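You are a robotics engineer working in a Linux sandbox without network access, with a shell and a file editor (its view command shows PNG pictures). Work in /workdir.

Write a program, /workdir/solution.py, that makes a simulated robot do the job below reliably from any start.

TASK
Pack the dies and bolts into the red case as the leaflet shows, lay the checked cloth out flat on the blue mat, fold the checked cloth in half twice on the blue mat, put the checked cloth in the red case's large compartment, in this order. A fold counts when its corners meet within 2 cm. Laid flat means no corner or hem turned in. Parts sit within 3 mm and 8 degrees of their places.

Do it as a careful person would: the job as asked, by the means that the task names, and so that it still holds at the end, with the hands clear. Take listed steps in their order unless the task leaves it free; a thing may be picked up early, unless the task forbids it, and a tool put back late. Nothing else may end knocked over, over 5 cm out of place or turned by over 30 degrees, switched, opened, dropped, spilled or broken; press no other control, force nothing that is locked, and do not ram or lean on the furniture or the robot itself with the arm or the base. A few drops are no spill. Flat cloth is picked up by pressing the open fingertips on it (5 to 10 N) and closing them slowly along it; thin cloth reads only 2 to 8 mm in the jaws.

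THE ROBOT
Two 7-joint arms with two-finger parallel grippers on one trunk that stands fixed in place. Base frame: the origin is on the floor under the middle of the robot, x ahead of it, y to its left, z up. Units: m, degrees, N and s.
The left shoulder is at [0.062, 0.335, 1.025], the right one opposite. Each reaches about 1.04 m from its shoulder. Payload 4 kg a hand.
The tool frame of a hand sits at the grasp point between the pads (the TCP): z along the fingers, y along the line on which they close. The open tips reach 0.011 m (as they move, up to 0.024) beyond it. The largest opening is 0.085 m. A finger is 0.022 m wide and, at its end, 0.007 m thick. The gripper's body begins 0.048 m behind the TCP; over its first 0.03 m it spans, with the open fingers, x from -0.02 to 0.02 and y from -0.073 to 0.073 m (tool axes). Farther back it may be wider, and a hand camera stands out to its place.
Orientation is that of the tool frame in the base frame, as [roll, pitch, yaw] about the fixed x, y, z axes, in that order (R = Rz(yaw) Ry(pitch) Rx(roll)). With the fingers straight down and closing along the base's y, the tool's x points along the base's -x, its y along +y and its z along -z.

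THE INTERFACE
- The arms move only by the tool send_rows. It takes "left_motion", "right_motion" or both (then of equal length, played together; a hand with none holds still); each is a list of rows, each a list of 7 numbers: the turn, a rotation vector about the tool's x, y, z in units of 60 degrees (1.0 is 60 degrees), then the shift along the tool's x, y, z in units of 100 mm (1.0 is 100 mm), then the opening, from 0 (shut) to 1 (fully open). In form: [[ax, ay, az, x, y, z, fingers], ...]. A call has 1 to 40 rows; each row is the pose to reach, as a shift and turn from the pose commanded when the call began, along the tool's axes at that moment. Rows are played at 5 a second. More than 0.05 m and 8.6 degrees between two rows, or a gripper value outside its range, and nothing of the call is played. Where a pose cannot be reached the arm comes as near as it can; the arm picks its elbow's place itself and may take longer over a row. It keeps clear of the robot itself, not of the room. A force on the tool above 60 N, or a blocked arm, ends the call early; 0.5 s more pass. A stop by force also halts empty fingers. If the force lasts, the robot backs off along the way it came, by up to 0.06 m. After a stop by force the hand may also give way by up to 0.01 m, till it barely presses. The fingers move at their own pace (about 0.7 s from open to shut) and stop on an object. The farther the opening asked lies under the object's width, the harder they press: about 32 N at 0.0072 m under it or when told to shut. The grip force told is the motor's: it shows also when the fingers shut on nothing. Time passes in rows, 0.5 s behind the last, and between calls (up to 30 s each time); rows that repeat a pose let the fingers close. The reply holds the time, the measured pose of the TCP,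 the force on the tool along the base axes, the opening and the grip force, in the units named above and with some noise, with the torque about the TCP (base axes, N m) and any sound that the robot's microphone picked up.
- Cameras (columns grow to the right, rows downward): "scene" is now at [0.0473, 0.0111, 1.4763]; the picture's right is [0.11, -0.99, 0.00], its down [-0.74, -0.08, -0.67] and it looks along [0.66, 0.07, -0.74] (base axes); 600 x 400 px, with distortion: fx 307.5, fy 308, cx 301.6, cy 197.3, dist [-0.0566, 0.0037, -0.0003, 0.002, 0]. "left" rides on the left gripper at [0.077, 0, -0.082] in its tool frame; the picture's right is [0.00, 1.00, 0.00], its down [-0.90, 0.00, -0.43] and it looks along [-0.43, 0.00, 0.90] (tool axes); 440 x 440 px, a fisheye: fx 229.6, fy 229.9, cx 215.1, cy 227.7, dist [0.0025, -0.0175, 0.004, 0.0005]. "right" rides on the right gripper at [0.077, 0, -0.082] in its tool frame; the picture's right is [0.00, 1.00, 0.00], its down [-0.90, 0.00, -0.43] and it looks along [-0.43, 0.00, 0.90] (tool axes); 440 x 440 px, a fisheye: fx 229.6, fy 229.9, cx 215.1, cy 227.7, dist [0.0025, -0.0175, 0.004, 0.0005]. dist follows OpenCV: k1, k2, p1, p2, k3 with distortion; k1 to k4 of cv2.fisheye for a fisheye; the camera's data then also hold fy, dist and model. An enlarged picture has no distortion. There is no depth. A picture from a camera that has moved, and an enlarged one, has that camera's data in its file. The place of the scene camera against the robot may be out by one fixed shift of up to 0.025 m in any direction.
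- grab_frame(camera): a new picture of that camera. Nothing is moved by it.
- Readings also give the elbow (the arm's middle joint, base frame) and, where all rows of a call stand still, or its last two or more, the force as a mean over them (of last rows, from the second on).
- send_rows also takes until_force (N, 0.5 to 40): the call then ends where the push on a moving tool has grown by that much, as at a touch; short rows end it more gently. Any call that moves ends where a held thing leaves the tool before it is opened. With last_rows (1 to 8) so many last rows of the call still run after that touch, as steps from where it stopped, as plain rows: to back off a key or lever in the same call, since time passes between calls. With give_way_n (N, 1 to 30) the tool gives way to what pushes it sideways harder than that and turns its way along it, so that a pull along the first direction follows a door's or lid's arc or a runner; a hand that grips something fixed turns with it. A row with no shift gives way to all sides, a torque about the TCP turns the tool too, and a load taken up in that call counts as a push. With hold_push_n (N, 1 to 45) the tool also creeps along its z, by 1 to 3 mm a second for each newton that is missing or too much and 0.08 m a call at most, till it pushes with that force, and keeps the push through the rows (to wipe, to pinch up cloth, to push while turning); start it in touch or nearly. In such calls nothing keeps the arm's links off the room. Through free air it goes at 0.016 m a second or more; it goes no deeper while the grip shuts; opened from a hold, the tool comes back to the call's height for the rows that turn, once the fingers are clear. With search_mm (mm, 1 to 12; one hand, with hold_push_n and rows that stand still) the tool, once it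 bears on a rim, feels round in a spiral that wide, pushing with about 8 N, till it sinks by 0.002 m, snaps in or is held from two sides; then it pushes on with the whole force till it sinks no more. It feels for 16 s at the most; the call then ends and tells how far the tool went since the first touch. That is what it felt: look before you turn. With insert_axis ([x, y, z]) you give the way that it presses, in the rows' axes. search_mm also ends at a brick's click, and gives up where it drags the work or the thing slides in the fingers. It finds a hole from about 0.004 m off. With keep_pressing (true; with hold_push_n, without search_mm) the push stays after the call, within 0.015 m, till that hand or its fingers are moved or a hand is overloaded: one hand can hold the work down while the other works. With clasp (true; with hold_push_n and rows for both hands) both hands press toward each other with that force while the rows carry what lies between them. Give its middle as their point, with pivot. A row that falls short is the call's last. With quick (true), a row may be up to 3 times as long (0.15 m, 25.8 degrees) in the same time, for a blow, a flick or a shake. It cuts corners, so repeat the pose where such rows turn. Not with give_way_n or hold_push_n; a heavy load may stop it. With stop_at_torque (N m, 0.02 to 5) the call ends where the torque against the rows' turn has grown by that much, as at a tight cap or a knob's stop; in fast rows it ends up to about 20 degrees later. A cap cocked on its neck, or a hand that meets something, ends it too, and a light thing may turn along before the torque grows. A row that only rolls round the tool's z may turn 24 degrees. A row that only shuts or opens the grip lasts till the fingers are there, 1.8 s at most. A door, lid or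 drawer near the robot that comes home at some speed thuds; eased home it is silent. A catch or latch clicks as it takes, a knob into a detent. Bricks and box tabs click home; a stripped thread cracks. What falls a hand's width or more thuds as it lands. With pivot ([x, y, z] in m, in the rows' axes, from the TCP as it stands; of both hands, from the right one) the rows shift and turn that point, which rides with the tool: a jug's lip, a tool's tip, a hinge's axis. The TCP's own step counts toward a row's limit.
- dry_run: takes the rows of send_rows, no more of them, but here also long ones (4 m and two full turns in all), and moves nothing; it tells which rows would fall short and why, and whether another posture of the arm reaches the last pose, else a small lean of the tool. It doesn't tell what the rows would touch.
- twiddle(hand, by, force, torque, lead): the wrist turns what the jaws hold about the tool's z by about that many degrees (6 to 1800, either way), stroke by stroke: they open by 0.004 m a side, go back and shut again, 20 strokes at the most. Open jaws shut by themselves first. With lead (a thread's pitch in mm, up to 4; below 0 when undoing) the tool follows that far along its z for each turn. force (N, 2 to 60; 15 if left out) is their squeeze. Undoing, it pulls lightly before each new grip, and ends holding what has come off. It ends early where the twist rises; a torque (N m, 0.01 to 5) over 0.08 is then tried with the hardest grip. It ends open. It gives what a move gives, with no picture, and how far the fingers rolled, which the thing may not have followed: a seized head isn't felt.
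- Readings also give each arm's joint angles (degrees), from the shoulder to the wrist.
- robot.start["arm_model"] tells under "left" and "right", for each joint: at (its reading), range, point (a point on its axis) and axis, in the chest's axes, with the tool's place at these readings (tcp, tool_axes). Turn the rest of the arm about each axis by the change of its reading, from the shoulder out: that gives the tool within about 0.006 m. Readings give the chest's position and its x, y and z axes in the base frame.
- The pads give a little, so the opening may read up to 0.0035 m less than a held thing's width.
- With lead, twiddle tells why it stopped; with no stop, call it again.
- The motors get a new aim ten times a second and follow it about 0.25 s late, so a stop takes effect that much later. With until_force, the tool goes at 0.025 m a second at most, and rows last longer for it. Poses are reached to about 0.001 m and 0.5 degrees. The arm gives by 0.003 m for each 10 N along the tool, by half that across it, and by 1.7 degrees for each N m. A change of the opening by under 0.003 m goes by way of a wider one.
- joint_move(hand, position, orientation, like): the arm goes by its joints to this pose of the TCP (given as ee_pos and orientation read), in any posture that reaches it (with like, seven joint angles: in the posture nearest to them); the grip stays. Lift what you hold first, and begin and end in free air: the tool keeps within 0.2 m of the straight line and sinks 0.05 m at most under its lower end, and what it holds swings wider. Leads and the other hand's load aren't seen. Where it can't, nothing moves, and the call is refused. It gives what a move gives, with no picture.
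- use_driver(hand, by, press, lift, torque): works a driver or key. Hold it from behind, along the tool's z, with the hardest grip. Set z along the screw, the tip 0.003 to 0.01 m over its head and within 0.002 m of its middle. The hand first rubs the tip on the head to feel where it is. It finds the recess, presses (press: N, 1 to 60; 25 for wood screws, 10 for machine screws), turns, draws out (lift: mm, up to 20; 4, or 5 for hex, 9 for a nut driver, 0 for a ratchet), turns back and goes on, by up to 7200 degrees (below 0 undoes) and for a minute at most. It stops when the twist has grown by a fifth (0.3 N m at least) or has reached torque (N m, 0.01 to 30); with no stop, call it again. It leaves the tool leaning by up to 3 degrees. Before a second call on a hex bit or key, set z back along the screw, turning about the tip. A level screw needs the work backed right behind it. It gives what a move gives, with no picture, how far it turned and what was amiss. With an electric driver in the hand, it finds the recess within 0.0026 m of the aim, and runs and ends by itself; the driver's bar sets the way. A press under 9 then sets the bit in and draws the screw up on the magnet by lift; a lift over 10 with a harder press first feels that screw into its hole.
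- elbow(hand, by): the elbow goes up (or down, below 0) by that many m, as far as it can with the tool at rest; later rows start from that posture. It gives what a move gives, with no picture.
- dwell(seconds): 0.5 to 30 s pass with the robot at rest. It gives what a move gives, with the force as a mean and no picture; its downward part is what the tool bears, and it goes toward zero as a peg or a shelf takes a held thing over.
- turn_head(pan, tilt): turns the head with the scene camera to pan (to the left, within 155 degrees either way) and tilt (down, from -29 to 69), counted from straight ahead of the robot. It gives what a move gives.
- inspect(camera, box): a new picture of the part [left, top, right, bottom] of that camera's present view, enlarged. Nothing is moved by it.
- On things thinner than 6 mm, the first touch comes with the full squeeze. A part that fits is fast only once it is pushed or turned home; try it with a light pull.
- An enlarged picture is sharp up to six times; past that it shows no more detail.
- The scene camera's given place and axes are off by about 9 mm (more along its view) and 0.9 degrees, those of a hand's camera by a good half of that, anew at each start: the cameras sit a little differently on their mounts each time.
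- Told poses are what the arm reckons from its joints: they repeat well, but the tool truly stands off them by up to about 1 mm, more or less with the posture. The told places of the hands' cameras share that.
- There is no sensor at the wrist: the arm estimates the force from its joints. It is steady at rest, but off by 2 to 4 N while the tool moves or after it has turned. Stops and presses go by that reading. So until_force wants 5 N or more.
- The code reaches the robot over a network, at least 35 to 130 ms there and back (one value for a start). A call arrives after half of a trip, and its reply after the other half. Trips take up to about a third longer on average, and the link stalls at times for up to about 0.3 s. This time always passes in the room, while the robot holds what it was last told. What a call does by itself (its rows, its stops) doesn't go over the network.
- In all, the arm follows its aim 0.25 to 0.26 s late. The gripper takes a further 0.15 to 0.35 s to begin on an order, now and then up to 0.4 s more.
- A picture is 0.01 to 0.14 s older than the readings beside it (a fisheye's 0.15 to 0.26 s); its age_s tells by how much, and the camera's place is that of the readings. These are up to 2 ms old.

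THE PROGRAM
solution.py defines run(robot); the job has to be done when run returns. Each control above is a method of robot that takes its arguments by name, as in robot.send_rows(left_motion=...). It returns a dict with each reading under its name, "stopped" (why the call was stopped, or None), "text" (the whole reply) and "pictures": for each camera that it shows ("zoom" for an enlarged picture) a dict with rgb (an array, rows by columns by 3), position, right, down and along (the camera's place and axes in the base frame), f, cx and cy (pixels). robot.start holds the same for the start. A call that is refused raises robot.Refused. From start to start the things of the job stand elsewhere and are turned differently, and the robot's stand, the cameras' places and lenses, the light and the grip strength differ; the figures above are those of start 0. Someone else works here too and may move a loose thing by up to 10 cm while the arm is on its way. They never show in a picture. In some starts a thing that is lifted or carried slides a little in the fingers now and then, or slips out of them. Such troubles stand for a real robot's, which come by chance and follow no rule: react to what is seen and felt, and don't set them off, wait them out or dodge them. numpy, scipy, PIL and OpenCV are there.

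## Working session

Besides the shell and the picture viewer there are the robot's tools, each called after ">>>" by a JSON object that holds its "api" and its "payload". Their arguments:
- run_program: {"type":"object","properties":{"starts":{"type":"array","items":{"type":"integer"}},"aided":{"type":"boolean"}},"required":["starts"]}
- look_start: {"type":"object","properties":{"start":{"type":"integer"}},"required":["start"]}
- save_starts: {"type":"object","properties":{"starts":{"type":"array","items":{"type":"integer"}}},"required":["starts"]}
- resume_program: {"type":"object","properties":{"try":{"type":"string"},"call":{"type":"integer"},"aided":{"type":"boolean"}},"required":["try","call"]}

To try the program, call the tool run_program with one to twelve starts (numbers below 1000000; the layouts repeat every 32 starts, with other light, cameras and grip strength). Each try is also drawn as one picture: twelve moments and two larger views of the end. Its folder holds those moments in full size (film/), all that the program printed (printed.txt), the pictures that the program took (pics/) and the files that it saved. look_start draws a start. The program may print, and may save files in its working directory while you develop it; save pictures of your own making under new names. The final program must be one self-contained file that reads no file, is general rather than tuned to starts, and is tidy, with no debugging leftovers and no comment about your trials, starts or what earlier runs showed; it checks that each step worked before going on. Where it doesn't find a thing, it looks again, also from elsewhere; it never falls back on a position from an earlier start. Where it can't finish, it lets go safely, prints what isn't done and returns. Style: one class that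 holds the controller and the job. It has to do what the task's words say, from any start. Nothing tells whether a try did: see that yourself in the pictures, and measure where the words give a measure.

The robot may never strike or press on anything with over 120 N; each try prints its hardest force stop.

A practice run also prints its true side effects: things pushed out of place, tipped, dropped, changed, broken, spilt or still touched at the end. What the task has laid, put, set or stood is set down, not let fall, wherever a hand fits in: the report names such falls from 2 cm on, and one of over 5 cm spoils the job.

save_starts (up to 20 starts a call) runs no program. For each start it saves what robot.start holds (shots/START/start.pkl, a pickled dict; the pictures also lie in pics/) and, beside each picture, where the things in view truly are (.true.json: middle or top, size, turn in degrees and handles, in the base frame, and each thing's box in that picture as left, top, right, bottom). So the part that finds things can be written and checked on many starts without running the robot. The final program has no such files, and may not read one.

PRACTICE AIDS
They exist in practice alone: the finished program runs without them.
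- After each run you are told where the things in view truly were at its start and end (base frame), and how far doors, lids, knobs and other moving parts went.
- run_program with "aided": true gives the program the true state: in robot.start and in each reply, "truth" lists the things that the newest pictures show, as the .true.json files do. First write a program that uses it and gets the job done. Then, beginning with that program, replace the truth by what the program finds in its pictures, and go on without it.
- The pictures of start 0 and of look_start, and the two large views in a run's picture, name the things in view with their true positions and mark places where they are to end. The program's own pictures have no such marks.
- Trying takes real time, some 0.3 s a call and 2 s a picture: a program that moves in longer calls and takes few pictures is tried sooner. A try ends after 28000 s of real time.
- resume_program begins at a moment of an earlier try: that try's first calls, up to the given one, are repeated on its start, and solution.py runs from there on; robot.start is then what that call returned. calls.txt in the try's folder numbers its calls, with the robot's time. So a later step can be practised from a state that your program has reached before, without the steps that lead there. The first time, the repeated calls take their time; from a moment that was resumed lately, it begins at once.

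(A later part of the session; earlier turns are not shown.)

```bash
cd /workdir && cat src/10_arm.py src/20_vision.py
```

```text
class DieSetJob:
    """The controller of the two arms, and the job that they do."""

    def __init__(self, robot):
        self.robot = robot
        self.readings = dict(robot.start)
        self.arm_model = robot.start["arm_model"]
        self.gap = dict.fromkeys(HANDS, OPEN)
        # The table frame (x, y, z, heading) in the base frame, as each arm and the head see it.
        self.frame = {name: np.array([0, 0, USUAL_TABLE_HEIGHT, 0]) for name in (*HANDS, "scene")}
        # How each camera truly sits on its mount: a shift and a turn in the camera's own axes.
        self.mount = {name: np.zeros(6) for name in self.frame}
        self.white_balance = dict.fromkeys(self.frame, 1.0)
        # The told place and axes of each hand's camera in its tool frame.
        self.lens = {}
        self.first_pictures = {name: self.prepare(robot.start["pictures"][name], name)
                               for name in self.frame}
        self.table_ends = [-np.inf, np.inf]
        self.near_hand, self.far_hand = HANDS
        self.rest = {}
        self.case = None
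        self.loose = []
        self.lost_at = SEARCH_SPOTS[0]
        self.packer = None
        self.packed = []
        self.fixtures = np.zeros((0, 2))
        self.heap = np.zeros((0, 2))
        self.lifted_by = []
        self.chance = np.random.default_rng(0)

    # ------------------------------------------------------------------ readings

    def call(self, control, **arguments):
        reply = getattr(self.robot, control)(**arguments)
        self.readings.update(reply)
        return reply

    def to_table(self, name, point, axes):
        """A base-frame point and axes, as told for an arm or camera, in the table frame."""
        turn = Rotation.from_euler("z", -self.frame[name][3], degrees=True).as_matrix()
        return turn @ (np.asarray(point) - self.frame[name][:3]), turn @ axes

    def joints(self, hand):
        return np.array(self.readings[hand + "_joint angles"], float)

    def width(self, hand):
        return self.readings[hand + "_gripper_width"]

    def shoulder(self, hand):
        point = np.add(self.readings["chest position"], self.arm_model[hand]["point"][1])
        return self.to_table(hand, point, np.eye(3))[0]

    def outward(self, hand, points):
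        """The heading from the hand's shoulder to points."""
        return bearing(np.asarray(points)[..., :2] - self.shoulder(hand)[:2])

    def handedness(self, hand):
        """+1 where the arm's first and last joints count to the left, else -1."""
        return np.sign(self.arm_model[hand]["axis"][0][2])

    def pose(self, hand):
        """The hand's measured pose; its heading counts on as the wrist is wound."""
        place = self.to_table(hand, self.readings[hand + "_ee_pos"], np.eye(3))[0]
        roll, pitch, yaw = self.readings[hand + "_orientation"]
        wound = self.outward(hand, place) + 0.5 * self.handedness(hand) * self.joints(hand)[6]
        heading = wound + wrap(yaw - self.frame[hand][3] - wound)
        return np.array([*place, heading, -pitch, wrap(roll - 180), self.gap[hand]])

    def nearest_hand(self, point):
        return min(HANDS, key=lambda hand: length(self.shoulder(hand)[:2] - point[:2]))

    def other(self, hand):
        return HANDS[1 - HANDS.index(hand)]

    # ------------------------------------------------------------------ the arms' model

    def chain(self, hand, joints):
        """For rows of joint angles: the joints' points and axes, the TCP and the tool's axes."""
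        model = self.arm_model[hand]
        shift, turn = self.to_table(hand, self.readings["chest position"], np.eye(3))
        turn = np.tile(turn, (len(joints), 1, 1))
        points, axes = [], []
        for point, axis, angles in zip(np.array(model["point"]), unit(np.array(model["axis"])),
                                       np.radians(joints - model["at"]).T):
            points.append(turn @ point + shift)
            axes.append(turn @ axis)
            turn = turn @ Rotation.from_rotvec(angles[:, None] * axis).as_matrix()
            shift = points[-1] - turn @ point
        return (np.stack(points, 1), np.stack(axes, 1), turn @ model["tcp"] + shift,
                turn @ np.transpose(model["tool_axes"]))

    def follow(self, hand, joints, poses, rounds, swivels=True):
        """Joint angles that reach the poses by the least change, as the arm itself picks them.

        Also tells which of them get there, with some play left in every joint."""
        goal_axes = tool_axes(poses)
        for _ in range(rounds):
            points, axes, tcp, tool = self.chain(hand, joints)
            twist = Rotation.from_matrix(goal_axes @ tool.transpose(0, 2, 1)).as_rotvec()
            error = np.concatenate([poses[..., :3] - tcp, 0.3 * twist], axis=1)
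            effect = np.concatenate([np.cross(axes, tcp[:, None] - points), 0.3 * axes], axis=2)
            effect[:, 2] *= swivels
            square = effect.transpose(0, 2, 1) @ effect + 2e-5 * np.eye(6)
            step = np.degrees(effect @ np.linalg.solve(square, error[..., None]))[..., 0]
            joints = joints + step / np.maximum(1, np.abs(step).max(1, keepdims=True) / 20)
        low, high = np.transpose(self.arm_model[hand]["range"])
        play = np.minimum(joints - low, high - joints).min(1)
        return joints, (length(error) < 0.002) & (play > 6) & (joints[:, 3] > 15)

    def postures(self, hand, poses, swivel=0.0):
        """Elbow-up joint angles for rows of poses, and which poses are within reach."""
        out = self.outward(hand, poses[:, :3] - 0.3 * tool_axes(poses)[:, :, 2])
        sign = self.handedness(hand)
        seeds = np.stack(np.broadcast_arrays(
            sign * (out + self.frame[hand][3]) + 0.6 * swivel, 35.0, swivel, 80.0, -0.6 * swivel,
            60.0, sign * wrap(poses[:, HEADING] - out)), axis=1)
        return self.follow(hand, seeds, poses, 14, swivels=False)

    def hand_balls(self, poses):
        """The middles of the balls that cover a hand, for rows of poses."""
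        x, y, y_by_gap, z, z_by_reach, _ = HAND_BALLS.T
        gap = poses[:, GAP, None]
        local = np.stack(np.broadcast_arrays(x, y + y_by_gap * gap,
                                             z + z_by_reach * tip_reach(gap)), axis=-1)
        return poses[:, None, :3] + local @ tool_axes(poses).transpose(0, 2, 1)

    def arm_balls(self, hand, joints, poses):
        """The middles of the balls that cover the hand, and the forearm from the elbow on."""
        points = self.chain(hand, joints)[0]
        forearm = np.linspace(points[:, 3], points[:, 5], 6, axis=1)
        return np.concatenate([self.hand_balls(poses), forearm], axis=1)

    def room_clearance(self, balls):
        """Room left to walls at the table's ends, to the table, and to the leaflet's stand."""
        x, y, z = np.moveaxis(balls, -1, 0)
        sides = np.minimum(y - self.table_ends[0], self.table_ends[1] - y)
        behind = MAT_HALF[0] + 0.04 + 0.45 * z - x
        return np.minimum((np.minimum(sides, behind) - ARM_RADII).min(-1),
                          (z - ARM_RADII + 0.012)[..., FINGER_BALLS:].min(-1))

    def arms_clearance(self, balls, others):
        """Room left between two arms, each given by the middles of its balls."""
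        radii = ARM_RADII[FINGER_BALLS:]
        gaps = length(balls[..., FINGER_BALLS:, None, :] - others[..., None, FINGER_BALLS:, :])
        return (gaps - radii[:, None] - radii).min((-1, -2))

    def usable(self, hand, poses, margin=0.012):
        """Which of the poses the hand can take, clear of the room and with a well-bent wrist."""
        joints, reached = self.postures(hand, poses)
        clear = self.room_clearance(self.arm_balls(hand, joints, poses)) > margin
        bent = (joints[:, 3] > 30) & (joints[:, 5] > 12)
        return reached & clear & bent & (np.abs(joints[:, 6]) < 158)

    def sweep(self, hand, joints, path):
        """From each of several postures: the arm's balls along a path, and the least room left."""
        swept, least = [], np.full(len(joints), np.inf)
        for pose in path:
            poses = np.tile(pose, (len(joints), 1))
            joints, reached = self.follow(hand, joints, poses, 3)
            swept.append(self.arm_balls(hand, joints, poses))
            elbow = np.abs(swept[-1][:, -6, Y, None] - self.table_ends).min(1) - ARM_RADII[-6] - 0.02
            room = np.minimum(self.room_clearance(swept[-1]), elbow)
            least = np.minimum(least, np.where(reached, room, -0.1))
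        return np.array(swept), least

    def rehearse(self, ways):
        """The postures in which the arms best set out on their ways, and the room they then keep.

        An elbow drifts as its hand moves, so it may have to be swivelled beforehand."""
        paths, swivels = self.paths(ways, 0.045), np.arange(-45.0, 46, 15)
        starts, swept, merits = [], [], []
        for hand in HANDS:
            now = self.pose(hand)
            postures, reached = self.postures(hand, np.tile(now, (len(swivels), 1)), swivels)
            starts.append(np.vstack([self.joints(hand), postures[reached & (hand in ways)]]))
            effort = np.abs(starts[-1] - starts[-1][0]).max(1)
            balls, room = self.sweep(hand, starts[-1], paths.get(hand, [now]))
            swept.append(balls)
            merits.append(np.minimum(room, 0.004) - 2e-5 * effort - 0.002 * (effort > 0))
        apart = self.arms_clearance(swept[0][:, :, None], swept[1][:, None]).min(0)
        merit = merits[0][:, None] + merits[1] + np.minimum(apart, 0.004)
        best = np.unravel_index(np.argmax(merit), merit.shape)
        return merit[best], {hand: joints[index] for hand, joints, index in zip(HANDS, starts, best) if index}

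    # ------------------------------------------------------------------ moving

    def unwound(self, hand, pose, before):
        """The pose with its heading counted the way that the wrist can get there."""
        pose = np.array(pose, float)
        small_turn = abs(wrap(pose[HEADING] - before[HEADING])) < 20
        middle = before[HEADING] if small_turn else self.outward(hand, pose)
        pose[HEADING] = middle + wrap(pose[HEADING] - middle)
        return pose

    def paths(self, ways, step):
        """Cuts each hand's way (a list of poses) into rows, the hands keeping in step."""
        paths = {hand: [self.pose(hand)] for hand in ways}
        for goals in zip(*ways.values()):
            goals = {hand: self.unwound(hand, goal, paths[hand][-1])
                     for hand, goal in zip(ways, goals)}
            moves = np.abs([goal - paths[hand][-1] for hand, goal in goals.items()])
            turns = np.hypot(moves[:, HEADING] + moves[:, ROLL], moves[:, PITCH])
            count = int(np.ceil(max(length(moves[:, :3]).max() / step, turns.max() / 8, 1)))
            for hand, goal in goals.items():
                rows = np.linspace(paths[hand][-1], goal, count + 1)[1:]
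                paths[hand].extend(changed(rows, gap=goal[GAP]))
        return {hand: np.array(path[1:]) for hand, path in paths.items()}

    def move(self, ways, step=0.045, **options):
        """Moves hands straight from pose to pose; returns why they stopped early, or None."""
        paths, done = self.paths(ways, step), 0
        while done < max(map(len, paths.values())):
            motions = {}
            for hand, path in paths.items():
                now, rows = self.pose(hand), path[done:done + 40]
                axes = tool_axes(now)
                turns = Rotation.from_matrix(axes.T @ tool_axes(rows)).as_rotvec(degrees=True)
                motions[hand + "_motion"] = np.column_stack([
                    turns / 60, (rows[:, :3] - now[:3]) @ axes / 0.1,
                    np.clip(rows[:, GAP] / OPEN, 0, 1)]).tolist()
                self.gap[hand] = rows[-1, GAP]
            stopped = self.call("send_rows", **motions, **options)["stopped"]
            # Whoever carries a thing checks the grip afterwards; the move itself is seen through.
            emptied = re.search(r"row (\d+).*left the tool", stopped or "")
            if stopped and not emptied:
                return stopped
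            done += max(int(emptied[1]) - 1, 0) if emptied else 40
        return None

    def swing_to(self, hand, pose, joints):
        """Takes the arm to a pose by its joints, ending in the given posture."""
        frame = self.frame[hand]
        position = at_height(turned(pose[:2], frame[3]), pose[Z]) + frame[:3]
        orientation = wrap(np.array([180 + pose[ROLL], -pose[PITCH], pose[HEADING] + frame[3]]))
        self.call("joint_move", hand=hand, position=position.tolist(),
                  orientation=orientation.tolist(), like=joints.tolist())

    def swivel(self, hand, angle):
        """Swings the elbow round; near the table in small steps, which keep the hand in its place."""
        pose, now = self.pose(hand), self.joints(hand)[2]
        count = int(abs(angle - now) / (20 if pose[Z] < 0.12 else 50)) + 1
        for step in np.linspace(now, angle, count + 1)[1:]:
            with contextlib.suppress(self.robot.Refused):
                self.swing_to(hand, pose, self.postures(hand, pose[None], step)[0][0])

    def go(self, *alternatives, step=0.045):
        """Moves hands along the first of some alternative ways that leaves room, or else the best."""
        rehearsed = []
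        for ways in alternatives:
            rehearsed.append((*self.rehearse(ways), ways))
            if rehearsed[-1][0] > 0.011:
                break
        _, postures, ways = max(rehearsed, key=lambda result: result[0])
        for hand, joints in postures.items():
            self.swivel(hand, joints[2])
        return self.move(ways, step)

    def travel(self, goals, height=0.11):
        """Takes hands to their goals above the things on the table, together or in turn."""
        def way(hand, waits):
            now, goal = self.pose(hand), goals[hand]
            up, over = (changed(pose, z=max(pose[Z], height)) for pose in (now, goal))
            return [up, *{None: [], True: [up], False: [over]}[waits], over, goal, goal]

        in_turn = [{hand: way(hand, hand == last) for hand in goals} for last in goals]
        return self.go({hand: way(hand, None) for hand in goals}, *in_turn[:2 * len(goals) - 2])

    # ------------------------------------------------------------------ cameras

    def prepare(self, picture, camera):
        """A picture just taken, ready for use.  A hand's camera is placed by the hand's own pose."""
        axes = np.column_stack([picture["right"], picture["down"], picture["along"]])
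        place = picture["position"]
        if camera in HANDS:
            tcp = np.array(self.readings[camera + "_ee_pos"])
            tool = Rotation.from_euler("xyz", self.readings[camera + "_orientation"], True).as_matrix()
            place = tcp + tool @ self.lens.setdefault(camera, ((place - tcp) @ tool, tool.T @ axes))[0]
        return dict(picture, camera=camera, position=place, axes=axes, edges={},
                    rgb=np.asarray(picture["rgb"], np.float32))

    def camera_pose(self, picture):
        """Where the camera of a picture truly stood, and its axes (right, down, along)."""
        place, axes = self.to_table(picture["camera"], picture["position"], picture["axes"])
        return self.remount(picture["camera"], place, axes)

    def remount(self, camera, place, axes):
        mount = self.mount[camera]
        return place + axes @ mount[:3], axes @ Rotation.from_rotvec(mount[3:]).as_matrix()

    def project(self, picture, points, camera_pose=None):
        """The pixels (column, row) at which points show in a picture."""
        place, axes = camera_pose or self.camera_pose(picture)
        seen = (points - place) @ axes
        if picture.get("model") == "fisheye":
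            off_axis = np.maximum(length(seen[..., :2]), 1e-9)
            angle = np.minimum(np.arctan2(off_axis, seen[..., 2]), 1.5)
            bent = angle * np.polyval([*picture["dist"][::-1], 1], angle ** 2)
            flat = seen[..., :2] * (bent / off_axis)[..., None]
        else:
            flat = seen[..., :2] / np.maximum(seen[..., 2:], 1e-3)
            if "dist" in picture:
                k1, k2, _, _, k3 = picture["dist"]
                flat = flat * np.polyval([k3, k2, k1, 1], np.minimum(length(flat), 1.6) ** 2)[..., None]
        focus = (picture["f"], picture.get("fy", picture["f"]))
        return flat * focus + (picture["cx"], picture["cy"])

    def colours(self, picture, points):
        return sample(picture["rgb"], self.project(picture, points)) * self.white_balance[picture["camera"]]

    def in_sight(self, picture, points):
        """Which points show in a hand's picture, clear of the fingers."""
        place, axes = self.camera_pose(picture)
        _, down, along = np.moveaxis((points - place) @ axes, -1, 0)
        return np.isfinite(self.colours(picture, points)[..., 0]) & (down < 0.21 * along)

    def photograph(self, camera):
        return self.prepare(self.call("grab_frame", camera=camera)["pictures"][camera], camera)

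    def enlarge(self, hand, points):
        """An enlarged picture, from a hand's camera, of the space around the given points."""
        pose, (place, axes) = self.pose(hand), self.lens[hand]
        camera = self.remount(hand, pose[:3] + tool_axes(pose) @ place, tool_axes(pose) @ axes)
        whole = self.first_pictures[hand]
        pixels = self.project(whole, points.reshape(-1, 3), camera)
        size = np.array(whole["rgb"].shape[1::-1])
        low = np.clip(pixels.min(0), 0, size - 40)
        box = np.concatenate([low, np.clip(pixels.max(0), low + 40, size)]).round().astype(int)
        reply = self.call("inspect", camera=hand, box=box.tolist())
        return self.prepare(reply["pictures"]["zoom"], hand)

    def viewpoint(self, hand, target, radius, distance, turn=0.0, slant=0.0):
        """A pose from which the camera sees a disc on the table past the open fingers.

        It comes as near as the arm allows to the wished turn of the hand from the arm's
        direction, and to the wished slant of the line of sight from the vertical."""
        turns, slants = combinations(np.arange(-120, 121, 15), np.arange(-15, 61, 5)).T
        lens_tilt = np.degrees(np.arcsin(-self.lens[hand][1][0, 2]))
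        tilt = lens_tilt + min(11 - np.degrees(np.arctan2(radius, distance)), 0)
        sight = (Rotation.from_euler("z", self.outward(hand, target), degrees=True)
                 * Rotation.from_euler("y", -slants[:, None], degrees=True))
        tool = (sight * Rotation.from_euler("z", turns[:, None], degrees=True)
                * Rotation.from_euler("xy", (180, -tilt), degrees=True))
        places = at_height(target, 0) + sight.apply(UP) * distance - tool.apply(self.lens[hand][0])
        poses = poses_from(places, tool, OPEN)
        cost = 0.3 * np.abs(turns - turn) + np.abs(slants - slant)
        good = self.usable(hand, poses, 0.03) & (poses[:, Z] > 0.09) & (poses[:, PITCH] < 70)
        if not good.any():
            raise RuntimeError(f"the {hand} hand finds no place to look from")
        return poses[good][np.argmin(cost[good])]

    def support(self, picture, points, tangents, blur):
        """How well the picture's edges bear out a contour, or each of a stack of contours."""
        if blur not in picture["edges"]:
            picture["edges"][blur] = edge_map(picture["rgb"] * self.white_balance[picture["camera"]], blur)
        pixels = self.project(picture, points)
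        along = self.project(picture, points + 0.1 * tangents) - pixels
        edges = np.nan_to_num(sample(picture["edges"][blur], pixels))
        fits = (edges * direction(2 * bearing(along))).sum(-1)
        return (fits * length(along)).sum(-1) / length(along).sum(-1)

    def match(self, pictures, contours, pivot, freedoms, blur=1.2, stiffness=0.0):
        """The shift, and the turn about a pivot, that lay contours best on their pictures' edges.

        Each freedom is a twist that may be taken up to once either way.  Also returns the support."""
        best, spread = np.zeros(len(freedoms)), np.eye(len(freedoms)) * 0.35
        for count in (200 * len(freedoms), *[40 * len(freedoms)] * (2 + len(freedoms))):
            tries = np.vstack([best, self.chance.multivariate_normal(best, spread, count)]).clip(-1, 1)
            shifts, turns = np.split(tries @ freedoms, 2, axis=1)
            turning = Rotation.from_rotvec(-turns).as_matrix()
            scores = np.mean([
                self.support(picture, (points - pivot) @ turning + pivot + shifts[:, None],
                             tangents @ turning, blur)
                for picture, (points, tangents) in zip(pictures, contours)], axis=0)
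            order = np.argsort(stiffness * length(tries) - scores)[:len(tries) // 12]
            best = tries[order[0]]
            spread = (tries[order] - best).T @ (tries[order] - best) / len(order) / 2
        return shifts[order[0]], Rotation.from_rotvec(turns[order[0]]), scores[order[0]]

    # ------------------------------------------------------------------ the workplace

    def find_mat(self, pictures):
        """Sets the table frame roughly from the blue patch in the pictures, if it is there."""
        step = 0.005
        ground = level_grid((0.5, 0), (0.7, 1.0), step)
        for frame in self.frame.values():
            frame[:] = 0, 0, USUAL_TABLE_HEIGHT, 0
        blue = np.any([is_mat(self.colours(p, at_height(ground, 0))) for p in pictures], axis=0)
        patch = largest_patch(cv2.morphologyEx(blue.astype(np.uint8), cv2.MORPH_OPEN, disc(2)))
        if patch.sum() * step ** 2 < 2.4 * MAT_HALF.prod():
            return False
        centre, sides, angle = cv2.minAreaRect(ground[patch].astype(np.float32))
        heading = bearing(centre) + wrap(angle - bearing(centre), 90)
        for frame in self.frame.values():
            frame[:] = *centre, USUAL_TABLE_HEIGHT, heading
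        return bool(np.abs(np.array(sides) - MAT_HALF.sum()).max() < 0.07)

    def find_table_ends(self, pictures):
        """Finds where the table top's colour ends to either side: a wall may stand there."""
        step = 0.004
        for index, side in enumerate((-1, 1)):
            strip = level_grid((-0.03, MAT_HALF[1] + 0.33), (0.15, 0.32), step) * (1, side)
            ends = []
            for picture in pictures:
                rgb = self.colours(picture, at_height(strip, 0))
                tint = np.where(rgb.max(-1) > 50, redness(rgb), np.nan)
                drop = np.nan_to_num(tint[:, :-6] - tint[:, 6:])
                share = ((drop > 0.04) & (tint[:, :-6] < 0.12) & (tint[:, 6:] < -0.01)).mean(0)
                wide = np.flatnonzero(share > 0.6)
                if len(wide):
                    ends.append(abs(strip[0, int(wide[wide < wide[0] + 8].mean()) + 3, 1]))
            if ends:
                self.table_ends[index] = side * np.median(ends)

    def mat_edges(self, picture, reach):
        """Points on the mat's edges, the edges' directions, and the pixels where they show."""
        outward = np.repeat(direction(np.arange(4) * 90.0), 40, axis=0)
        along = turned(outward, 90)
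        points = (outward + along * np.tile(np.linspace(-0.93, 0.93, 40), 4)[:, None]) * MAT_HALF
        offsets = np.linspace(-reach, reach, 61)
        lines = at_height(points[:, None] + outward[:, None] * offsets[:, None], MAT_TOP)
        rgb = self.colours(picture, lines)
        blue = np.nan_to_num(rgb[..., 2] - rgb[..., 0])
        inner, outer = np.median(blue[:, :12], axis=1), np.median(blue[:, -12:], axis=1)
        share = (blue - outer[:, None]) / np.maximum(inner - outer, 1)[:, None]
        edge = (np.clip(2 * share - 0.5, 0, 1).sum(1) - 30.5) * (offsets[1] - offsets[0])
        good = (is_mat(rgb[:, :12]).all(1) & ~is_mat(rgb[:, -12:]).any(1)
                & (rgb[:, -12:].min((1, 2)) > 0.7 * rgb[:, 0, 1]))
        pixels = self.project(picture, at_height(points + outward * edge[:, None], MAT_TOP))
        return points[good], along[good], pixels[good]

    def finger_column(self, hand, picture):
        """The column at which the fingertips' middle shows in a picture just taken."""
        axes, tips, half = tool_axes(self.pose(hand)), tips_middle(self.pose(hand)), FINGER_WIDTH / 2
        thick, long = PAD
        pad = np.array([(half, 0, 0), (half, 0, -long), (half, thick, -long), (half, thick, 0),
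                        (half, 0, 0), (-half, 0, 0), (-half, 0, -long)]) + (0, OPEN / 2, 0)
        for reach, blur in ((0.009, 2.5), (0.002, 1.2)):
            contour = along_lines(*(tips + pad * (1, side, 1) @ axes.T for side in (-1, 1)))
            tips = tips + self.match([picture], [contour], tips, twists(np.eye(3) * reach), blur)[0]
        return self.project(picture, tips)[0]

    def calibrate(self, hand, pictures):
        """Fits the table frame and the camera's seat to the mat's edges in the pictures, and to
        the open fingers in the last of them."""
        def misfit(values):
            self.frame[hand], self.mount[hand] = values[:4], values[4:10]
            errors = [values[4:7] / 0.02, values[7:10] / 0.03, values[10:] / 0.5,
                      [(values[Z] - USUAL_TABLE_HEIGHT) / 0.002] * 30]
            if column:
                errors.append([self.project(pictures[-1], tips_middle(self.pose(hand)))[0] - column] * 60)
            for picture, (points, along, pixels) in zip(pictures, edges):
                here = self.project(picture, at_height(points, MAT_TOP))
                ahead = self.project(picture, at_height(points + 0.002 * along, MAT_TOP))
                errors.append(((pixels - here) * turned(unit(ahead - here), 90)).sum(1) + values[10])
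            return np.concatenate(errors)

        mat = self.colours(pictures[-1], at_height(level_grid((0, 0), 0.12, 0.005), 0))
        self.white_balance[hand] = MAT_COLOUR / np.median(mat[is_mat(mat)], axis=0)
        values = np.concatenate([self.frame[hand], self.mount[hand], [0]])
        for reach in (0.04, 0.02, 0.01, 0.008):
            edges = [self.mat_edges(picture, reach) for picture in pictures]
            column = reach < 0.02 and self.finger_column(hand, pictures[-1])
            values = least_squares(misfit, values, loss="soft_l1", f_scale=0.3, x_scale="jac").x
            errors = misfit(values)
        if len(errors) < 150 or np.median(np.abs(errors)) > 0.6:
            raise RuntimeError(f"the {hand} camera's pictures of the mat do not agree")
        return errors

    def off_walls(self, pose):
        """The pose moved so far from the walls that the hand can turn right round."""
        pose = np.array(pose, float)
        pose[Y] = np.clip(pose[Y], self.table_ends[0] + 0.15, self.table_ends[1] - 0.15)
        return pose

    def resting_pose(self, hand):
        """A pose on the hand's own side in which the arm is out of the other one's way."""
        shoulder = self.shoulder(hand)
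        aside = 0.12 * np.sign(shoulder[Y] - self.shoulder(self.other(hand))[Y])
        return self.off_walls([shoulder[X] + 0.38, shoulder[Y] + aside, 0.2, 0, 0, 0, OPEN])

    def find_workplace(self):
        """Finds the mat and the walls, brings the arms into working posture, and calibrates."""
        pictures = list(self.first_pictures.values())
        pan, tilt = self.readings["head pan, tilt"]
        for turn in (25, -25, 60, -60, None):
            if self.find_mat(pictures):
                break
            if turn is None:
                raise RuntimeError("the blue mat is not to be seen")
            self.call("turn_head", pan=pan + turn, tilt=tilt)
            pictures.append(self.photograph("scene"))
        self.find_table_ends(pictures)
        self.near_hand, self.far_hand = sorted(HANDS, key=lambda h: length(self.shoulder(h)[:2]))
        for hand in (self.far_hand, self.near_hand):
            pose = self.pose(hand)
            if self.off_walls(pose)[Y] != pose[Y]:
                self.move({hand: [self.off_walls(pose)]})
            self.rest[hand] = self.resting_pose(hand)
            self.swing_to(hand, self.rest[hand], self.postures(hand, self.rest[hand][None])[0][0])
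        for hand in (self.far_hand, self.near_hand):
            views = [self.first_pictures[hand]]
            for distance, turn, slant in ((0.27, -75, 0), (0.33, 0, 40), (0.27, 75, 0)):
                self.take_turn(hand, self.viewpoint(hand, np.zeros(2), 0.15, distance, turn, slant))
                views.append(self.photograph(hand))
            self.calibrate(hand, views)
        self.find_table_ends(views)

    def take_turn(self, hand, goal, height=0.11):
        """Takes one hand to a pose, while the other one makes room."""
        return self.travel({**self.rest, hand: goal}, height)
```

```bash
cd /workdir && cat src/30_see.py src/35_pack.py
```

```text
    # ------------------------------------------------------------------ seeing the case and the parts

    def look_twice(self, spot, half, turn=0):
        """Two pictures of a stretch of the table, from above and at a slant, by the nearer hand."""
        hand, pictures = self.nearest_hand(spot), []
        area = at_height(level_grid(spot, half, 0.01), 0.02)
        for slant in (5, 35):
            self.take_turn(hand, self.viewpoint(hand, spot, 0.17, 0.32, turn, slant))
            pictures.append(self.enlarge(hand, area))
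        return pictures

    def in_case(self, points, z=0.0):
        """Level points of the case, at a height over its underside, in the table frame."""
        return at_height(turned(points, self.case[3]), z) + self.case[:3]

    def case_walls(self):
        """Points along the upper edges of the case's walls, and the walls' directions."""
        corners = CASE_HALF * [(1, 1), (1, -1), (-1, -1), (-1, 1), (1, 1)]
        divider = [(DIVIDER, side * CASE_HALF[1]) for side in (-1, 1)]
        return along_lines(self.in_case(corners, CASE_HEIGHT), self.in_case(divider, CASE_HEIGHT))

    def mouths(self, seats):
        """Points round the mouths of some of the case's holes, and the rims' directions."""
        rims = [(seat, direction(np.arange(0, 360, 7.5)) * radius) for seat in seats
                for radius in (seat.radius, BUSH_RADIUS)[:1 + (seat.shape == BOLT)]]
        return (np.vstack([self.in_case(seat.place + rim, seat.height) for seat, rim in rims]),
                np.vstack([at_height(turned(unit(rim), self.case[3] + 90) * 0.002, 0) for _, rim in rims]))

    def fit_case(self, pictures, seats, freedoms, blur):
        """Shifts the case's known place till the mouths of some holes fit; returns their support."""
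        pivot = self.in_case(np.mean([seat.place for seat in seats], axis=0))
        shift, turn, support = self.match(pictures, [self.mouths(seats)] * len(pictures), pivot, freedoms, blur)
        self.case = np.append(pivot + shift + turn.apply(self.case[:3] - pivot),
                              self.case[3] + turn.as_rotvec(degrees=True)[2])
        return support

    def red_patch(self, pictures):
        """The rough place and heading of the case, from the red in some pictures; None if unseen."""
        step = 0.003
        ground = level_grid((0, 0), (MAT_HALF[0] + 0.08, 0.7), step)
        red = np.any([redness(self.colours(p, at_height(ground, 0.015))) > 0.15 for p in pictures], axis=0)
        patch = largest_patch(cv2.morphologyEx(red.astype(np.uint8), cv2.MORPH_CLOSE, disc(2)))
        if patch.sum() * step ** 2 < 0.008:
            return None
        centre, sides, angle = cv2.minAreaRect(ground[patch].astype(np.float32))
        to_pockets = bearing(centre - ground[patch].mean(0))
        return np.array([*centre, 0, to_pockets + wrap(angle + 90 * np.argmax(sides) - to_pockets, 180)])

    def find_case(self):
        """Finds the case in the head's view, then exactly with a hand's camera."""
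        guess = self.red_patch([self.photograph("scene")])
        for spot in [guess] * (guess is not None) + [np.array([0, y]) for y in (-0.35, 0, -0.2, 0.25)]:
            hand = self.nearest_hand(spot)
            self.take_turn(hand, self.viewpoint(hand, spot[:2], 0.22, 0.36))
            self.case = self.red_patch([self.photograph(hand)])
            if self.case is None:
                continue
            pockets = self.in_case(np.mean([seat.place for seat in SEATS], axis=0))[:2]
            pictures = self.look_twice(pockets, 0.11)
            for reach, blur in ((0.016, 4), (0.005, 2), (0.002, 1.2)):
                freedoms = twists(np.diag([reach, reach, 0.002]), [UP * reach * 400])
                support = self.fit_case(pictures, SEATS, freedoms, blur)
            self.note("CASE", self.case, support)
            if support > 0.3:
                self.packer = self.nearest_hand(pockets)
                self.case[Z] = 0
                return pictures
        raise RuntimeError("the red case is not to be seen")

    def floor_at(self, points):
        """The height of what a part would rest on at level points."""
        inside = turned(points - self.case[:2], -self.case[3])
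        floor = np.where(inside[..., X] > DIVIDER, SEATS[0].height, CASE_FLOOR)
        return self.case[Z] + np.where((np.abs(inside) < CASE_HALF).all(-1), floor,
                                       MAT_TOP * (np.abs(points) < MAT_HALF).all(-1))

    def steel_at(self, pictures, points):
        """Which points look like steel in every picture that shows them, and in two at the least."""
        shown = np.array([self.in_sight(picture, points) for picture in pictures])
        steel = np.array([is_steel(self.colours(picture, points)) for picture in pictures])
        inside = np.abs(points[..., Y] - np.clip(points[..., Y], *np.add(self.table_ends, (0.01, -0.01))))
        return (steel | ~shown).all(0) & (shown.sum(0) >= 2) & (inside == 0)

    def refine(self, pictures, seen, freedoms, blur=1.2, stiffness=0.0):
        """A sighting moved, within some freedoms, to where it fits the pictures best."""
        shape, base, axis, _ = seen
        contours = [contour_of(shape, base, axis, self.camera_pose(picture)[0]) for picture in pictures]
        pivot = base + axis * (shape.height - 0.005)
        shift, turn, support = self.match(pictures, contours, pivot, freedoms, blur, stiffness)
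        return Sighting(shape, pivot + shift + turn.apply(base - pivot), turn.apply(axis), support)

    def sightings_of(self, pictures, ground, shape, axis):
        """The likeliest places, among level points, for a part that rests with its axis so."""
        lift = shape.drums[0][0] * length(axis[:2]) + shape.height * (axis[Z] < -0.5)
        bases = at_height(ground, self.floor_at(ground) + lift)
        bases = bases[self.steel_at(pictures, bases + axis * (shape.height - 0.003))]
        tiles = np.floor(bases[:, :2] / 0.04) @ (1, 100)
        found = []
        for tile in np.unique(tiles):
            near = bases[tiles == tile]
            base = near[len(near) // 2]
            views = [p for p in pictures if self.in_sight(p, base + axis * (shape.height - 0.003))]
            contours = [contour_of(shape, base, axis, self.camera_pose(p)[0]) for p in views]
            support = np.mean([self.support(p, points[::2] + near[:, None] - base, tangents[::2], 1.3)
                               for p, (points, tangents) in zip(views, contours)], axis=0)
            found.append((views, Sighting(shape, near[support.argmax()], axis, support.max())))
        found.sort(key=lambda entry: -entry[1].support)
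        return [self.refine(views, seen, twists(np.eye(3) * 0.003), 0.9) for views, seen in found[:5]]

    def resting_axes(self, shape):
        """The directions that a part's axis can have once it has toppled."""
        rise = (shape.drums[-1][0] - shape.drums[0][0]) / (0.6 * shape.height)
        return [-UP, *unit(at_height(direction(np.arange(0, 360, 15.0)), rise))]

    def is_genuine(self, pictures, seen):
        """Tells a standing spigot die from a bush, by the light spot in its middle."""
        if "spigot" not in seen.shape.name or seen.axis[Z] < 0.9:
            return True
        top = seen.base + seen.axis * seen.shape.height
        rings = top + np.multiply.outer((0.002, 0.006), at_height(direction(np.arange(0, 360, 30)), 0))
        middle, around = np.mean([self.colours(picture, rings).mean((1, 2)) for picture in pictures
                                  if self.in_sight(picture, top)] or [(0, 0)], axis=0)
        return middle > around

    def waiting_seats(self, shape=None):
        return [seat for seat in SEATS if seat not in self.packed and shape in (None, seat.shape)]

    def is_seated(self, seen, seat):
        off = seen.base - self.in_case(seat.place, CASE_FLOOR)
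        return (seen.shape == seat.shape and length(off[:2]) < 0.003 and off[Z] < 0.005
                and seen.axis[Z] > np.cos(np.radians(8)))

    def parts_in(self, pictures, ground, toppled):
        """The loose parts on a stretch of ground: the best sightings that do not rule each other out."""
        parts = [seen for seen in self.loose if length(ground - seen.base[:2]).min() > 0.003]
        packed = [Sighting(seat.shape, self.in_case(seat.place), UP, 1) for seat in self.packed]

        def middle(seen):
            return (seen.base + seen.axis * seen.shape.height / 2)[:2]

        def missing(shape):
            return sum(seen.shape == shape for seen in parts) < len(self.waiting_seats(shape))

        found = [seen for shape in {seat.shape for seat in SEATS if missing(seat.shape)}
                 for axis in [UP] + self.resting_axes(shape) * (shape == toppled)
                 for seen in self.sightings_of(pictures, ground, shape, axis)]
        for seen in sorted(found, key=lambda seen: -seen.support):
            free = all(length(middle(seen) - middle(other)) > 0.9 * (seen.shape.radius + other.shape.radius)
                       for other in parts + packed)
            if seen.support > 0.33 and free and missing(seen.shape) and self.is_genuine(pictures, seen):
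                parts.append(seen)
        return parts

    def survey(self, spots, toppled=None):
        """Looks over the table round some spots for the parts, and for what else lies in the way."""
        half = np.array([0.17, 0.15])
        turn = self.chance.uniform(-40, 40) if toppled else 0
        pictures = [picture for spot in spots for picture in self.look_twice(spot, half, turn)]
        ground = np.vstack([level_grid(np.round(spot, 2), half, 0.002).reshape(-1, 2) for spot in spots])
        ground = np.unique(ground.round(3), axis=0)
        self.loose = self.parts_in(pictures, ground, toppled)
        self.note("SURVEY", *[f"{s.shape.name} {s.base.round(3)} {s.axis.round(1)} {s.support:.2f};" for s in self.loose])
        if not toppled:
            steel = ground[self.steel_at(pictures, at_height(ground, 0.018))][::3]
            for seen in self.loose:
                steel = steel[length(steel - seen.base[:2]) > seen.shape.radius + 0.012]
            self.fixtures = steel
            self.heap = np.vstack([self.red_threads(picture) for picture in pictures[::2]])

    def red_threads(self, picture):
        """Level points at which the cloth's red lines show in a picture."""
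        ground = level_grid((0, 0), (MAT_HALF[0] + 0.03, 0.55), MAP_STEP)
        rgb = self.colours(picture, at_height(ground, 0.01))
        pale = ndimage.binary_erosion(blueness(rgb) < -0.035, disc(3))
        apart = np.abs(turned(ground - self.case[:2], -self.case[3])) > CASE_HALF + 0.02
        threads = (self.red_lines(rgb) > 0.035) & pale & apart.any(-1) & (rgb.max(-1) > 70)
        return ground[::4, ::4][ndimage.binary_opening(threads, np.ones((2, 2)))[::4, ::4]]

    def find_part(self, shape):
        """A loose part of this shape, the nearest to the case; looked for where it is not known."""
        places = [self.lost_at, *SEARCH_SPOTS, self.in_case((0.05, 0))[:2], self.in_case((-0.07, -0.1))[:2]]
        for spot in places * 2:
            known = [seen for seen in self.loose if seen.shape == shape]
            if known:
                return min(known, key=lambda seen: length(seen.base[:2] - self.case[:2]))
            self.survey([spot], shape)
        raise RuntimeError(f"the {shape.name} is not to be found")

    # ------------------------------------------------------------------ packing the parts

    def obstacles(self):
        """What stands on the table, as rows (x, y, radius, height) of upright cylinders."""
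        standing = [Sighting(seat.shape, self.in_case(seat.place, CASE_FLOOR), UP, 1) for seat in self.packed]
        rows = [(*point[:2], shape.radius, point[Z] + shape.radius * length(axis[:2]))
                for shape, base, axis, _ in self.loose + standing
                for point in np.linspace(base, base + axis * shape.height, 3)]
        rows += [(*point[:2], 0.002, point[Z]) for point in self.case_walls()[0][::3]]
        rows += [(*self.in_case(seat.place)[:2], BUSH_RADIUS, self.case[Z] + seat.height)
                 for seat in self.waiting_seats(BOLT)]
        rows += [(*point, 0.002, 0.025) for point in self.fixtures]
        rows += [(*point, 0.008, 0.012) for point in self.heap[::2]]
        return np.array(rows)

    def clearance(self, balls, radii):
        """The room that each of some sets of balls leaves to the things on the table, up to 5 cm."""
        things, level = self.obstacles(), balls[..., :2].reshape(-1, 2)
        things = things[length(things[:, :2] - things[:, :2].clip(level.min(0), level.max(0))) < 0.07]
        aside = np.maximum(length(balls[..., None, :2] - things[:, :2]) - things[:, 2], 0)
        above = np.maximum(balls[..., None, Z] - things[:, 3], 0)
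        return (np.hypot(aside, above) - np.asarray(radii)[:, None]).min((-1, -2), initial=0.05)

    def gripping(self, seen, headings, pitches):
        """Rows of poses with the open fingers round a part, clear of the end that goes into the case."""
        shape, base, axis, _ = seen
        ahead = direction(headings) * 0.0075 * np.clip(np.divide(pitches, 20), -1, 1)[..., None]
        ahead = ahead * np.cos(np.radians(pitches))[..., None]
        if axis[Z] > 0.7:
            point = base + axis * (0.031 if shape == BOLT else 0.010)
        else:
            point = base + axis * (0.039 if shape == BOLT else shape.height * 0.6)
            point[Z] = max(point[Z] - 0.009, self.floor_at(point[:2]) + 0.001)
        return touching(point + at_height(ahead, 0), headings, pitches, 0, 2 * shape.radius + 0.016)

    def placing(self, hold, points, headings, pitches, gap=0.0):
        """Rows of poses that bring a held part's lower end to points."""
        poses = np.column_stack(np.broadcast_arrays(0, 0, 0, headings, pitches, 0, gap)).astype(float)
        poses[:, :3] = points - (tool_axes(poses) @ hold[..., None])[..., 0]
        return poses

    def awkwardness(self, hand, poses, room):
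        """A cost for rows of poses at a part; infinite where the arm cannot take them."""
        cramped = np.maximum(1 - self.clearance(self.hand_balls(poses), HAND_BALLS[:, -1]) / room, 0)
        wound = np.abs(wrap(poses[:, HEADING] - self.outward(hand, poses)))
        costs = 0.5 * np.abs(poses[:, PITCH] - 24) + 0.1 * wound + 80 * cramped ** 2
        usable = self.usable(hand, poses, 0.008) & self.usable(hand, changed(poses, UP * 0.06), 0.008)
        return np.where(usable, costs, np.inf)

    def plan_move(self, hand, seen, base, axis):
        """The cost of taking a part to a place, the grip for it, and the hand's heading and pitch there.

        A part is stood up or laid down by changing the hand's pitch on the way."""
        options = [(np.inf, None, None)]
        pitches, around = np.arange(-42, 66, 6.0), np.arange(-150, 151, 15.0)
        for first, last in itertools.product(*({1, -1} if abs(a[Z]) < 0.95 else {0} for a in (seen.axis, axis))):
            tables, tilts = [], []
            for side, (point, along) in zip((first, last), (seen[1:3], (base, axis))):
                headings = [bearing(side * along)] if side else self.outward(hand, point) + around
                tables.append(combinations(headings, pitches).T)
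                tilts.append(side * np.degrees(np.arccos(along[Z])) if side else 180 * (along[Z] < 0))
            tilting = wrap(tilts[0] - tilts[1])
            if abs(tilting) > 110:
                continue
            grips = self.gripping(seen, *tables[0])
            holds = ((seen.base - grips[:, :3])[:, None] @ tool_axes(grips))[:len(pitches), 0]
            holds = np.tile(holds, (tables[1].shape[1] // len(pitches), 1))
            ends = self.placing(holds, base, tables[1][0], tables[1][1] + tilting, 2 * seen.shape.radius + 0.005)
            costs = [np.where(np.abs(poses[:, PITCH] - 12) < 55, self.awkwardness(hand, poses, room), np.inf)
                     .reshape(-1, len(pitches)) for poses, room in ((grips, 0.012), (ends, 0.005))]
            pitch = np.argmin(costs[0].min(0) + costs[1].min(0))
            grip, end = (cost[:, pitch].argmin() * len(pitches) + pitch for cost in costs)
            options.append((costs[0].flat[grip] + costs[1].flat[end], grips[grip], ends[end]))
        return min(options, key=lambda option: option[0])

    def free_spot(self):
        """A clear spot on the mat, near the robot, where a part can change hands."""
        wished = 0.09 * unit(sum(self.shoulder(hand)[:2] * length(self.shoulder(hand)) ** 4 for hand in HANDS))
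        spots = at_height(level_grid((0, 0), MAT_HALF - 0.05, 0.01).reshape(-1, 2), 0)
        room = self.clearance(spots[:, None], [0.015])
        return spots[np.argmax(room - 0.1 * length(spots[:, :2] - wished + (0, 0.03)))][:2]

    def choose_move(self, seen, seat):
        """The hand, its grip, its last pose and the place for a part's next move toward its seat.

        Where the packing hand cannot take it straight there, it is first stood or laid on the mat."""
        spot = self.free_spot()
        spot = at_height(spot, self.floor_at(spot))
        hands = sorted(HANDS, key=lambda hand: hand != self.nearest_hand(seen.base))
        options = [(0, self.packer, self.in_case(seat.place, CASE_FLOOR), UP)] if seen.axis[Z] > 0.7 else []
        options += [(50, hand, spot, UP) for hand in hands]
        if seen.axis[Z] < 0.7:
            lying = unit(at_height(direction(self.outward(self.near_hand, spot)), self.resting_axes(seen.shape)[1][Z]))
            options += [(200, hand, spot + UP * seen.shape.drums[0][0], lying) for hand in hands]
        best = (np.inf,)
        for extra, hand, base, axis in options:
            if extra < best[0]:
                cost, grip, end = self.plan_move(hand, seen, base, axis)
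                best = min(best, (cost + extra, hand, grip, end, base, extra == 0), key=lambda plan: plan[0])
        if np.isinf(best[0]):
            raise RuntimeError(f"the {seen.shape.name} is out of reach")
        self.note("MOVE", seen.shape.name, round(best[0]), *best[1:])
        return best[1:]

    def close_up(self, hand, *points):
        return self.enlarge(hand, np.array(points)[:, None] + 0.035 * combinations((-1, 1), (-1, 1), (0, 1)))

    def holds(self, hand, shape):
        return any(abs(self.width(hand) - 2 * radius + 0.0007) < 0.0022 for radius, _, _ in shape.drums)

    def pick_up(self, hand, seen, grip):
        """Looks closely at a part and takes it; returns it as held (in the tool frame), or None."""
        self.take_turn(hand, changed(grip, UP * (0.03 if seen.shape == BOLT else 0.05), gap=0.06), 0.1)
        picture = self.close_up(hand, seen.base)
        turns = [UP * 15] if abs(seen.axis[Z]) < 0.95 else []
        seen = self.refine([picture], seen, twists(np.eye(3)[:2] * 0.012, turns), 3)
        seen = self.refine([picture], seen, twists(np.eye(3)[:2] * 0.003, turns))
        self.note("CLOSE", seen.base, seen.axis, round(seen.support, 2))
        if seen.support < 0.36:
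            return None
        grip = self.gripping(seen, *grip[HEADING:ROLL, None])[0]
        self.move({hand: [changed(grip, z=self.pose(hand)[Z])] * 2 + [changed(grip, UP * 0.022)]}, 0.02)
        if not self.move({hand: [grip]}, 0.005, until_force=12):
            self.move({hand: [changed(grip, gap=gap) for gap in (2 * seen.shape.radius, 0)]})
            if self.holds(hand, seen.shape):
                pose = self.pose(hand)
                return seen._replace(base=(seen.base - pose[:3]) @ tool_axes(pose) * (1, 0, 1),
                                     axis=unit(seen.axis @ tool_axes(pose) * (1, 0, 1)))
        self.release(hand)
        return None

    def release(self, hand):
        """Opens the fingers a little and draws them straight up."""
        pose = changed(self.pose(hand), gap=min(self.width(hand) + 0.006, OPEN))
        self.move({hand: [pose] * 3 + [changed(pose, UP * 0.045)]}, 0.015)

    def bring(self, hand, held, goal):
        """Carries a part to above a pose, only just over whatever lies between."""
        now = self.pose(hand)
        goal = self.unwound(hand, goal, now)
        way = np.linspace(now, goal, int(length(goal[:2] - now[:2]) / 0.03) + 3)
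        ends = way[:, None, :3] + (tool_axes(way) @ np.transpose([held.base, held.base + held.axis * 0.02])).mT
        lifts = np.arange(0.034, 0.075, 0.004)[:, None] - ends[:, :, Z].min(1)
        radius = held.shape.radius + 0.012
        room = self.clearance(self.hand_balls(way) + UP * lifts[..., None, None], HAND_BALLS[:, -1])
        rim = ends[:, :1] + at_height(direction(np.arange(0, 360, 30)) * radius, 0)
        room = np.minimum(room - 0.004, self.clearance(np.concatenate([rim, ends], 1) + UP * lifts[..., None, None], [0]))
        clear = np.vstack([room[:-1] > 0.004, np.ones(len(way), bool)])
        way[:, Z] += lifts[ndimage.maximum_filter1d(clear.argmax(0), 3), np.arange(len(way))]
        self.move({hand: [way[0]]}, 0.015)
        self.go({hand: [*way[1:], way[-1]]}, step=0.035)

    def lower(self, hand, held, base, end, depth):
        """Lowers a held part the last bit to a place; returns how far short of it the part stays."""
        over, down = (self.placing(held.base, base + UP * z, *end[HEADING:ROLL])[0] for z in (depth, -0.007))
        self.move({hand: [changed(over, z=max(over[Z], self.pose(hand)[Z])), over]}, 0.015)
        self.move({hand: [over, down]}, 0.0016, until_force=6)
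        self.note("LOWER", (self.pose(hand) - changed(down, UP * 0.007)).round(4))
        return self.pose(hand)[Z] - down[Z] - 0.007

    def check_hold(self, hand, held, picture):
        """How a part sits in the fingers by now."""
        pose = self.pose(hand)
        axes = tool_axes(pose)
        seen = held._replace(base=pose[:3] + axes @ held.base, axis=axes @ held.axis)
        for reach, turn, blur in ((0.008, 20, 3), (0.002, 5, 1.2)):
            freedoms = twists(axes.T * [[reach], [0.001], [reach]], [axes[:, 1] * turn])
            seen = self.refine([picture], seen, freedoms, blur, 0.02)
        now = seen._replace(base=(seen.base - pose[:3]) @ axes, axis=seen.axis @ axes)
        self.note("HOLD", (axes @ (now.base - held.base)).round(4), np.degrees(np.cross(held.axis, now.axis)).round(1), round(now.support, 2))
        return now

    def insert(self, hand, held, seat, end):
        """Puts the held part into its seat, aiming by a picture of both; True once it is down."""
        back = at_height(direction(end[HEADING]) * -(held.shape.radius + seat.radius + 0.016), 0)
        for attempt in range(8):
            self.bring(hand, held, self.placing(held.base, self.in_case(seat.place, 0.03) + back, *end[HEADING:ROLL])[0])
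            if not self.holds(hand, held.shape):
                return False
            picture = self.close_up(hand, self.in_case(seat.place, 0.01), tips_middle(self.pose(hand)) - UP * 0.025)
            support = self.fit_case([picture], [seat], twists(np.eye(3)[:2] * 0.006), 2.5)
            support = self.fit_case([picture], [seat], twists(np.eye(3)[:2] * 0.001), 1.2)
            self.note("SEAT", self.case, round(support, 2))
            held = self.check_hold(hand, held, picture)
            end[PITCH] = np.degrees(np.arctan2(held.axis[X], -held.axis[Z]))
            aside = at_height(direction(137.5 * attempt) * 0.0005 * np.sqrt(max(attempt - 1, 0)), 0)
            depth = seat.height - CASE_FLOOR
            if self.lower(hand, held, self.in_case(seat.place, CASE_FLOOR) + aside, end, depth + 0.004) < 0.4 * depth:
                return True
        return False

    def move_on(self, seen, seat):
        """Takes a part one move toward its seat."""
        self.loose = [other for other in self.loose if other is not seen]
        if seen.axis[Z] > 0.7 and seen.base[Z] < self.floor_at(seen.base[:2]) + 0.002:
            seen = seen._replace(base=at_height(seen.base, self.floor_at(seen.base[:2])))
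        hand, grip, end, base, final = self.choose_move(seen, seat)
        self.lost_at = seen.base[:2]
        held = self.pick_up(hand, seen, grip)
        if held is None:
            return
        self.lost_at = base[:2]
        if not final:
            self.bring(hand, held, changed(end, gap=0))
            if self.holds(hand, seen.shape):
                self.lower(hand, held, base, end, 0.008)
                self.loose.append(seen._replace(base=base, axis=tool_axes(end) @ held.axis))
            self.release(hand)
        elif self.insert(hand, held, seat, end):
            self.release(hand)
            seen = Sighting(seat.shape, self.in_case(seat.place, CASE_FLOOR), UP, 0)
            self.move({hand: [changed(self.pose(hand), gap=0.06)]})
            seen = self.refine([self.close_up(hand, seen.base)], seen, twists(np.diag([0.004, 0.004, 0.01])), 1.2, 0.03)
            self.note("SEATED", seen.base - self.in_case(seat.place, CASE_FLOOR), round(seen.support, 2))
            if seen.support > 0.3 and self.is_seated(seen, seat):
                self.packed.append(seat)
        else:
            self.release(hand)

    def pack_parts(self):
        """Packs the parts in the leaflet's order."""
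        self.find_case()
        self.survey(SEARCH_SPOTS[:2])
        for _ in range(6 * len(SEATS)):
            if not self.waiting_seats():
                return
            seat = self.waiting_seats()[0]
            self.move_on(self.find_part(seat.shape), seat)
        raise RuntimeError("a part does not go into its place")
```

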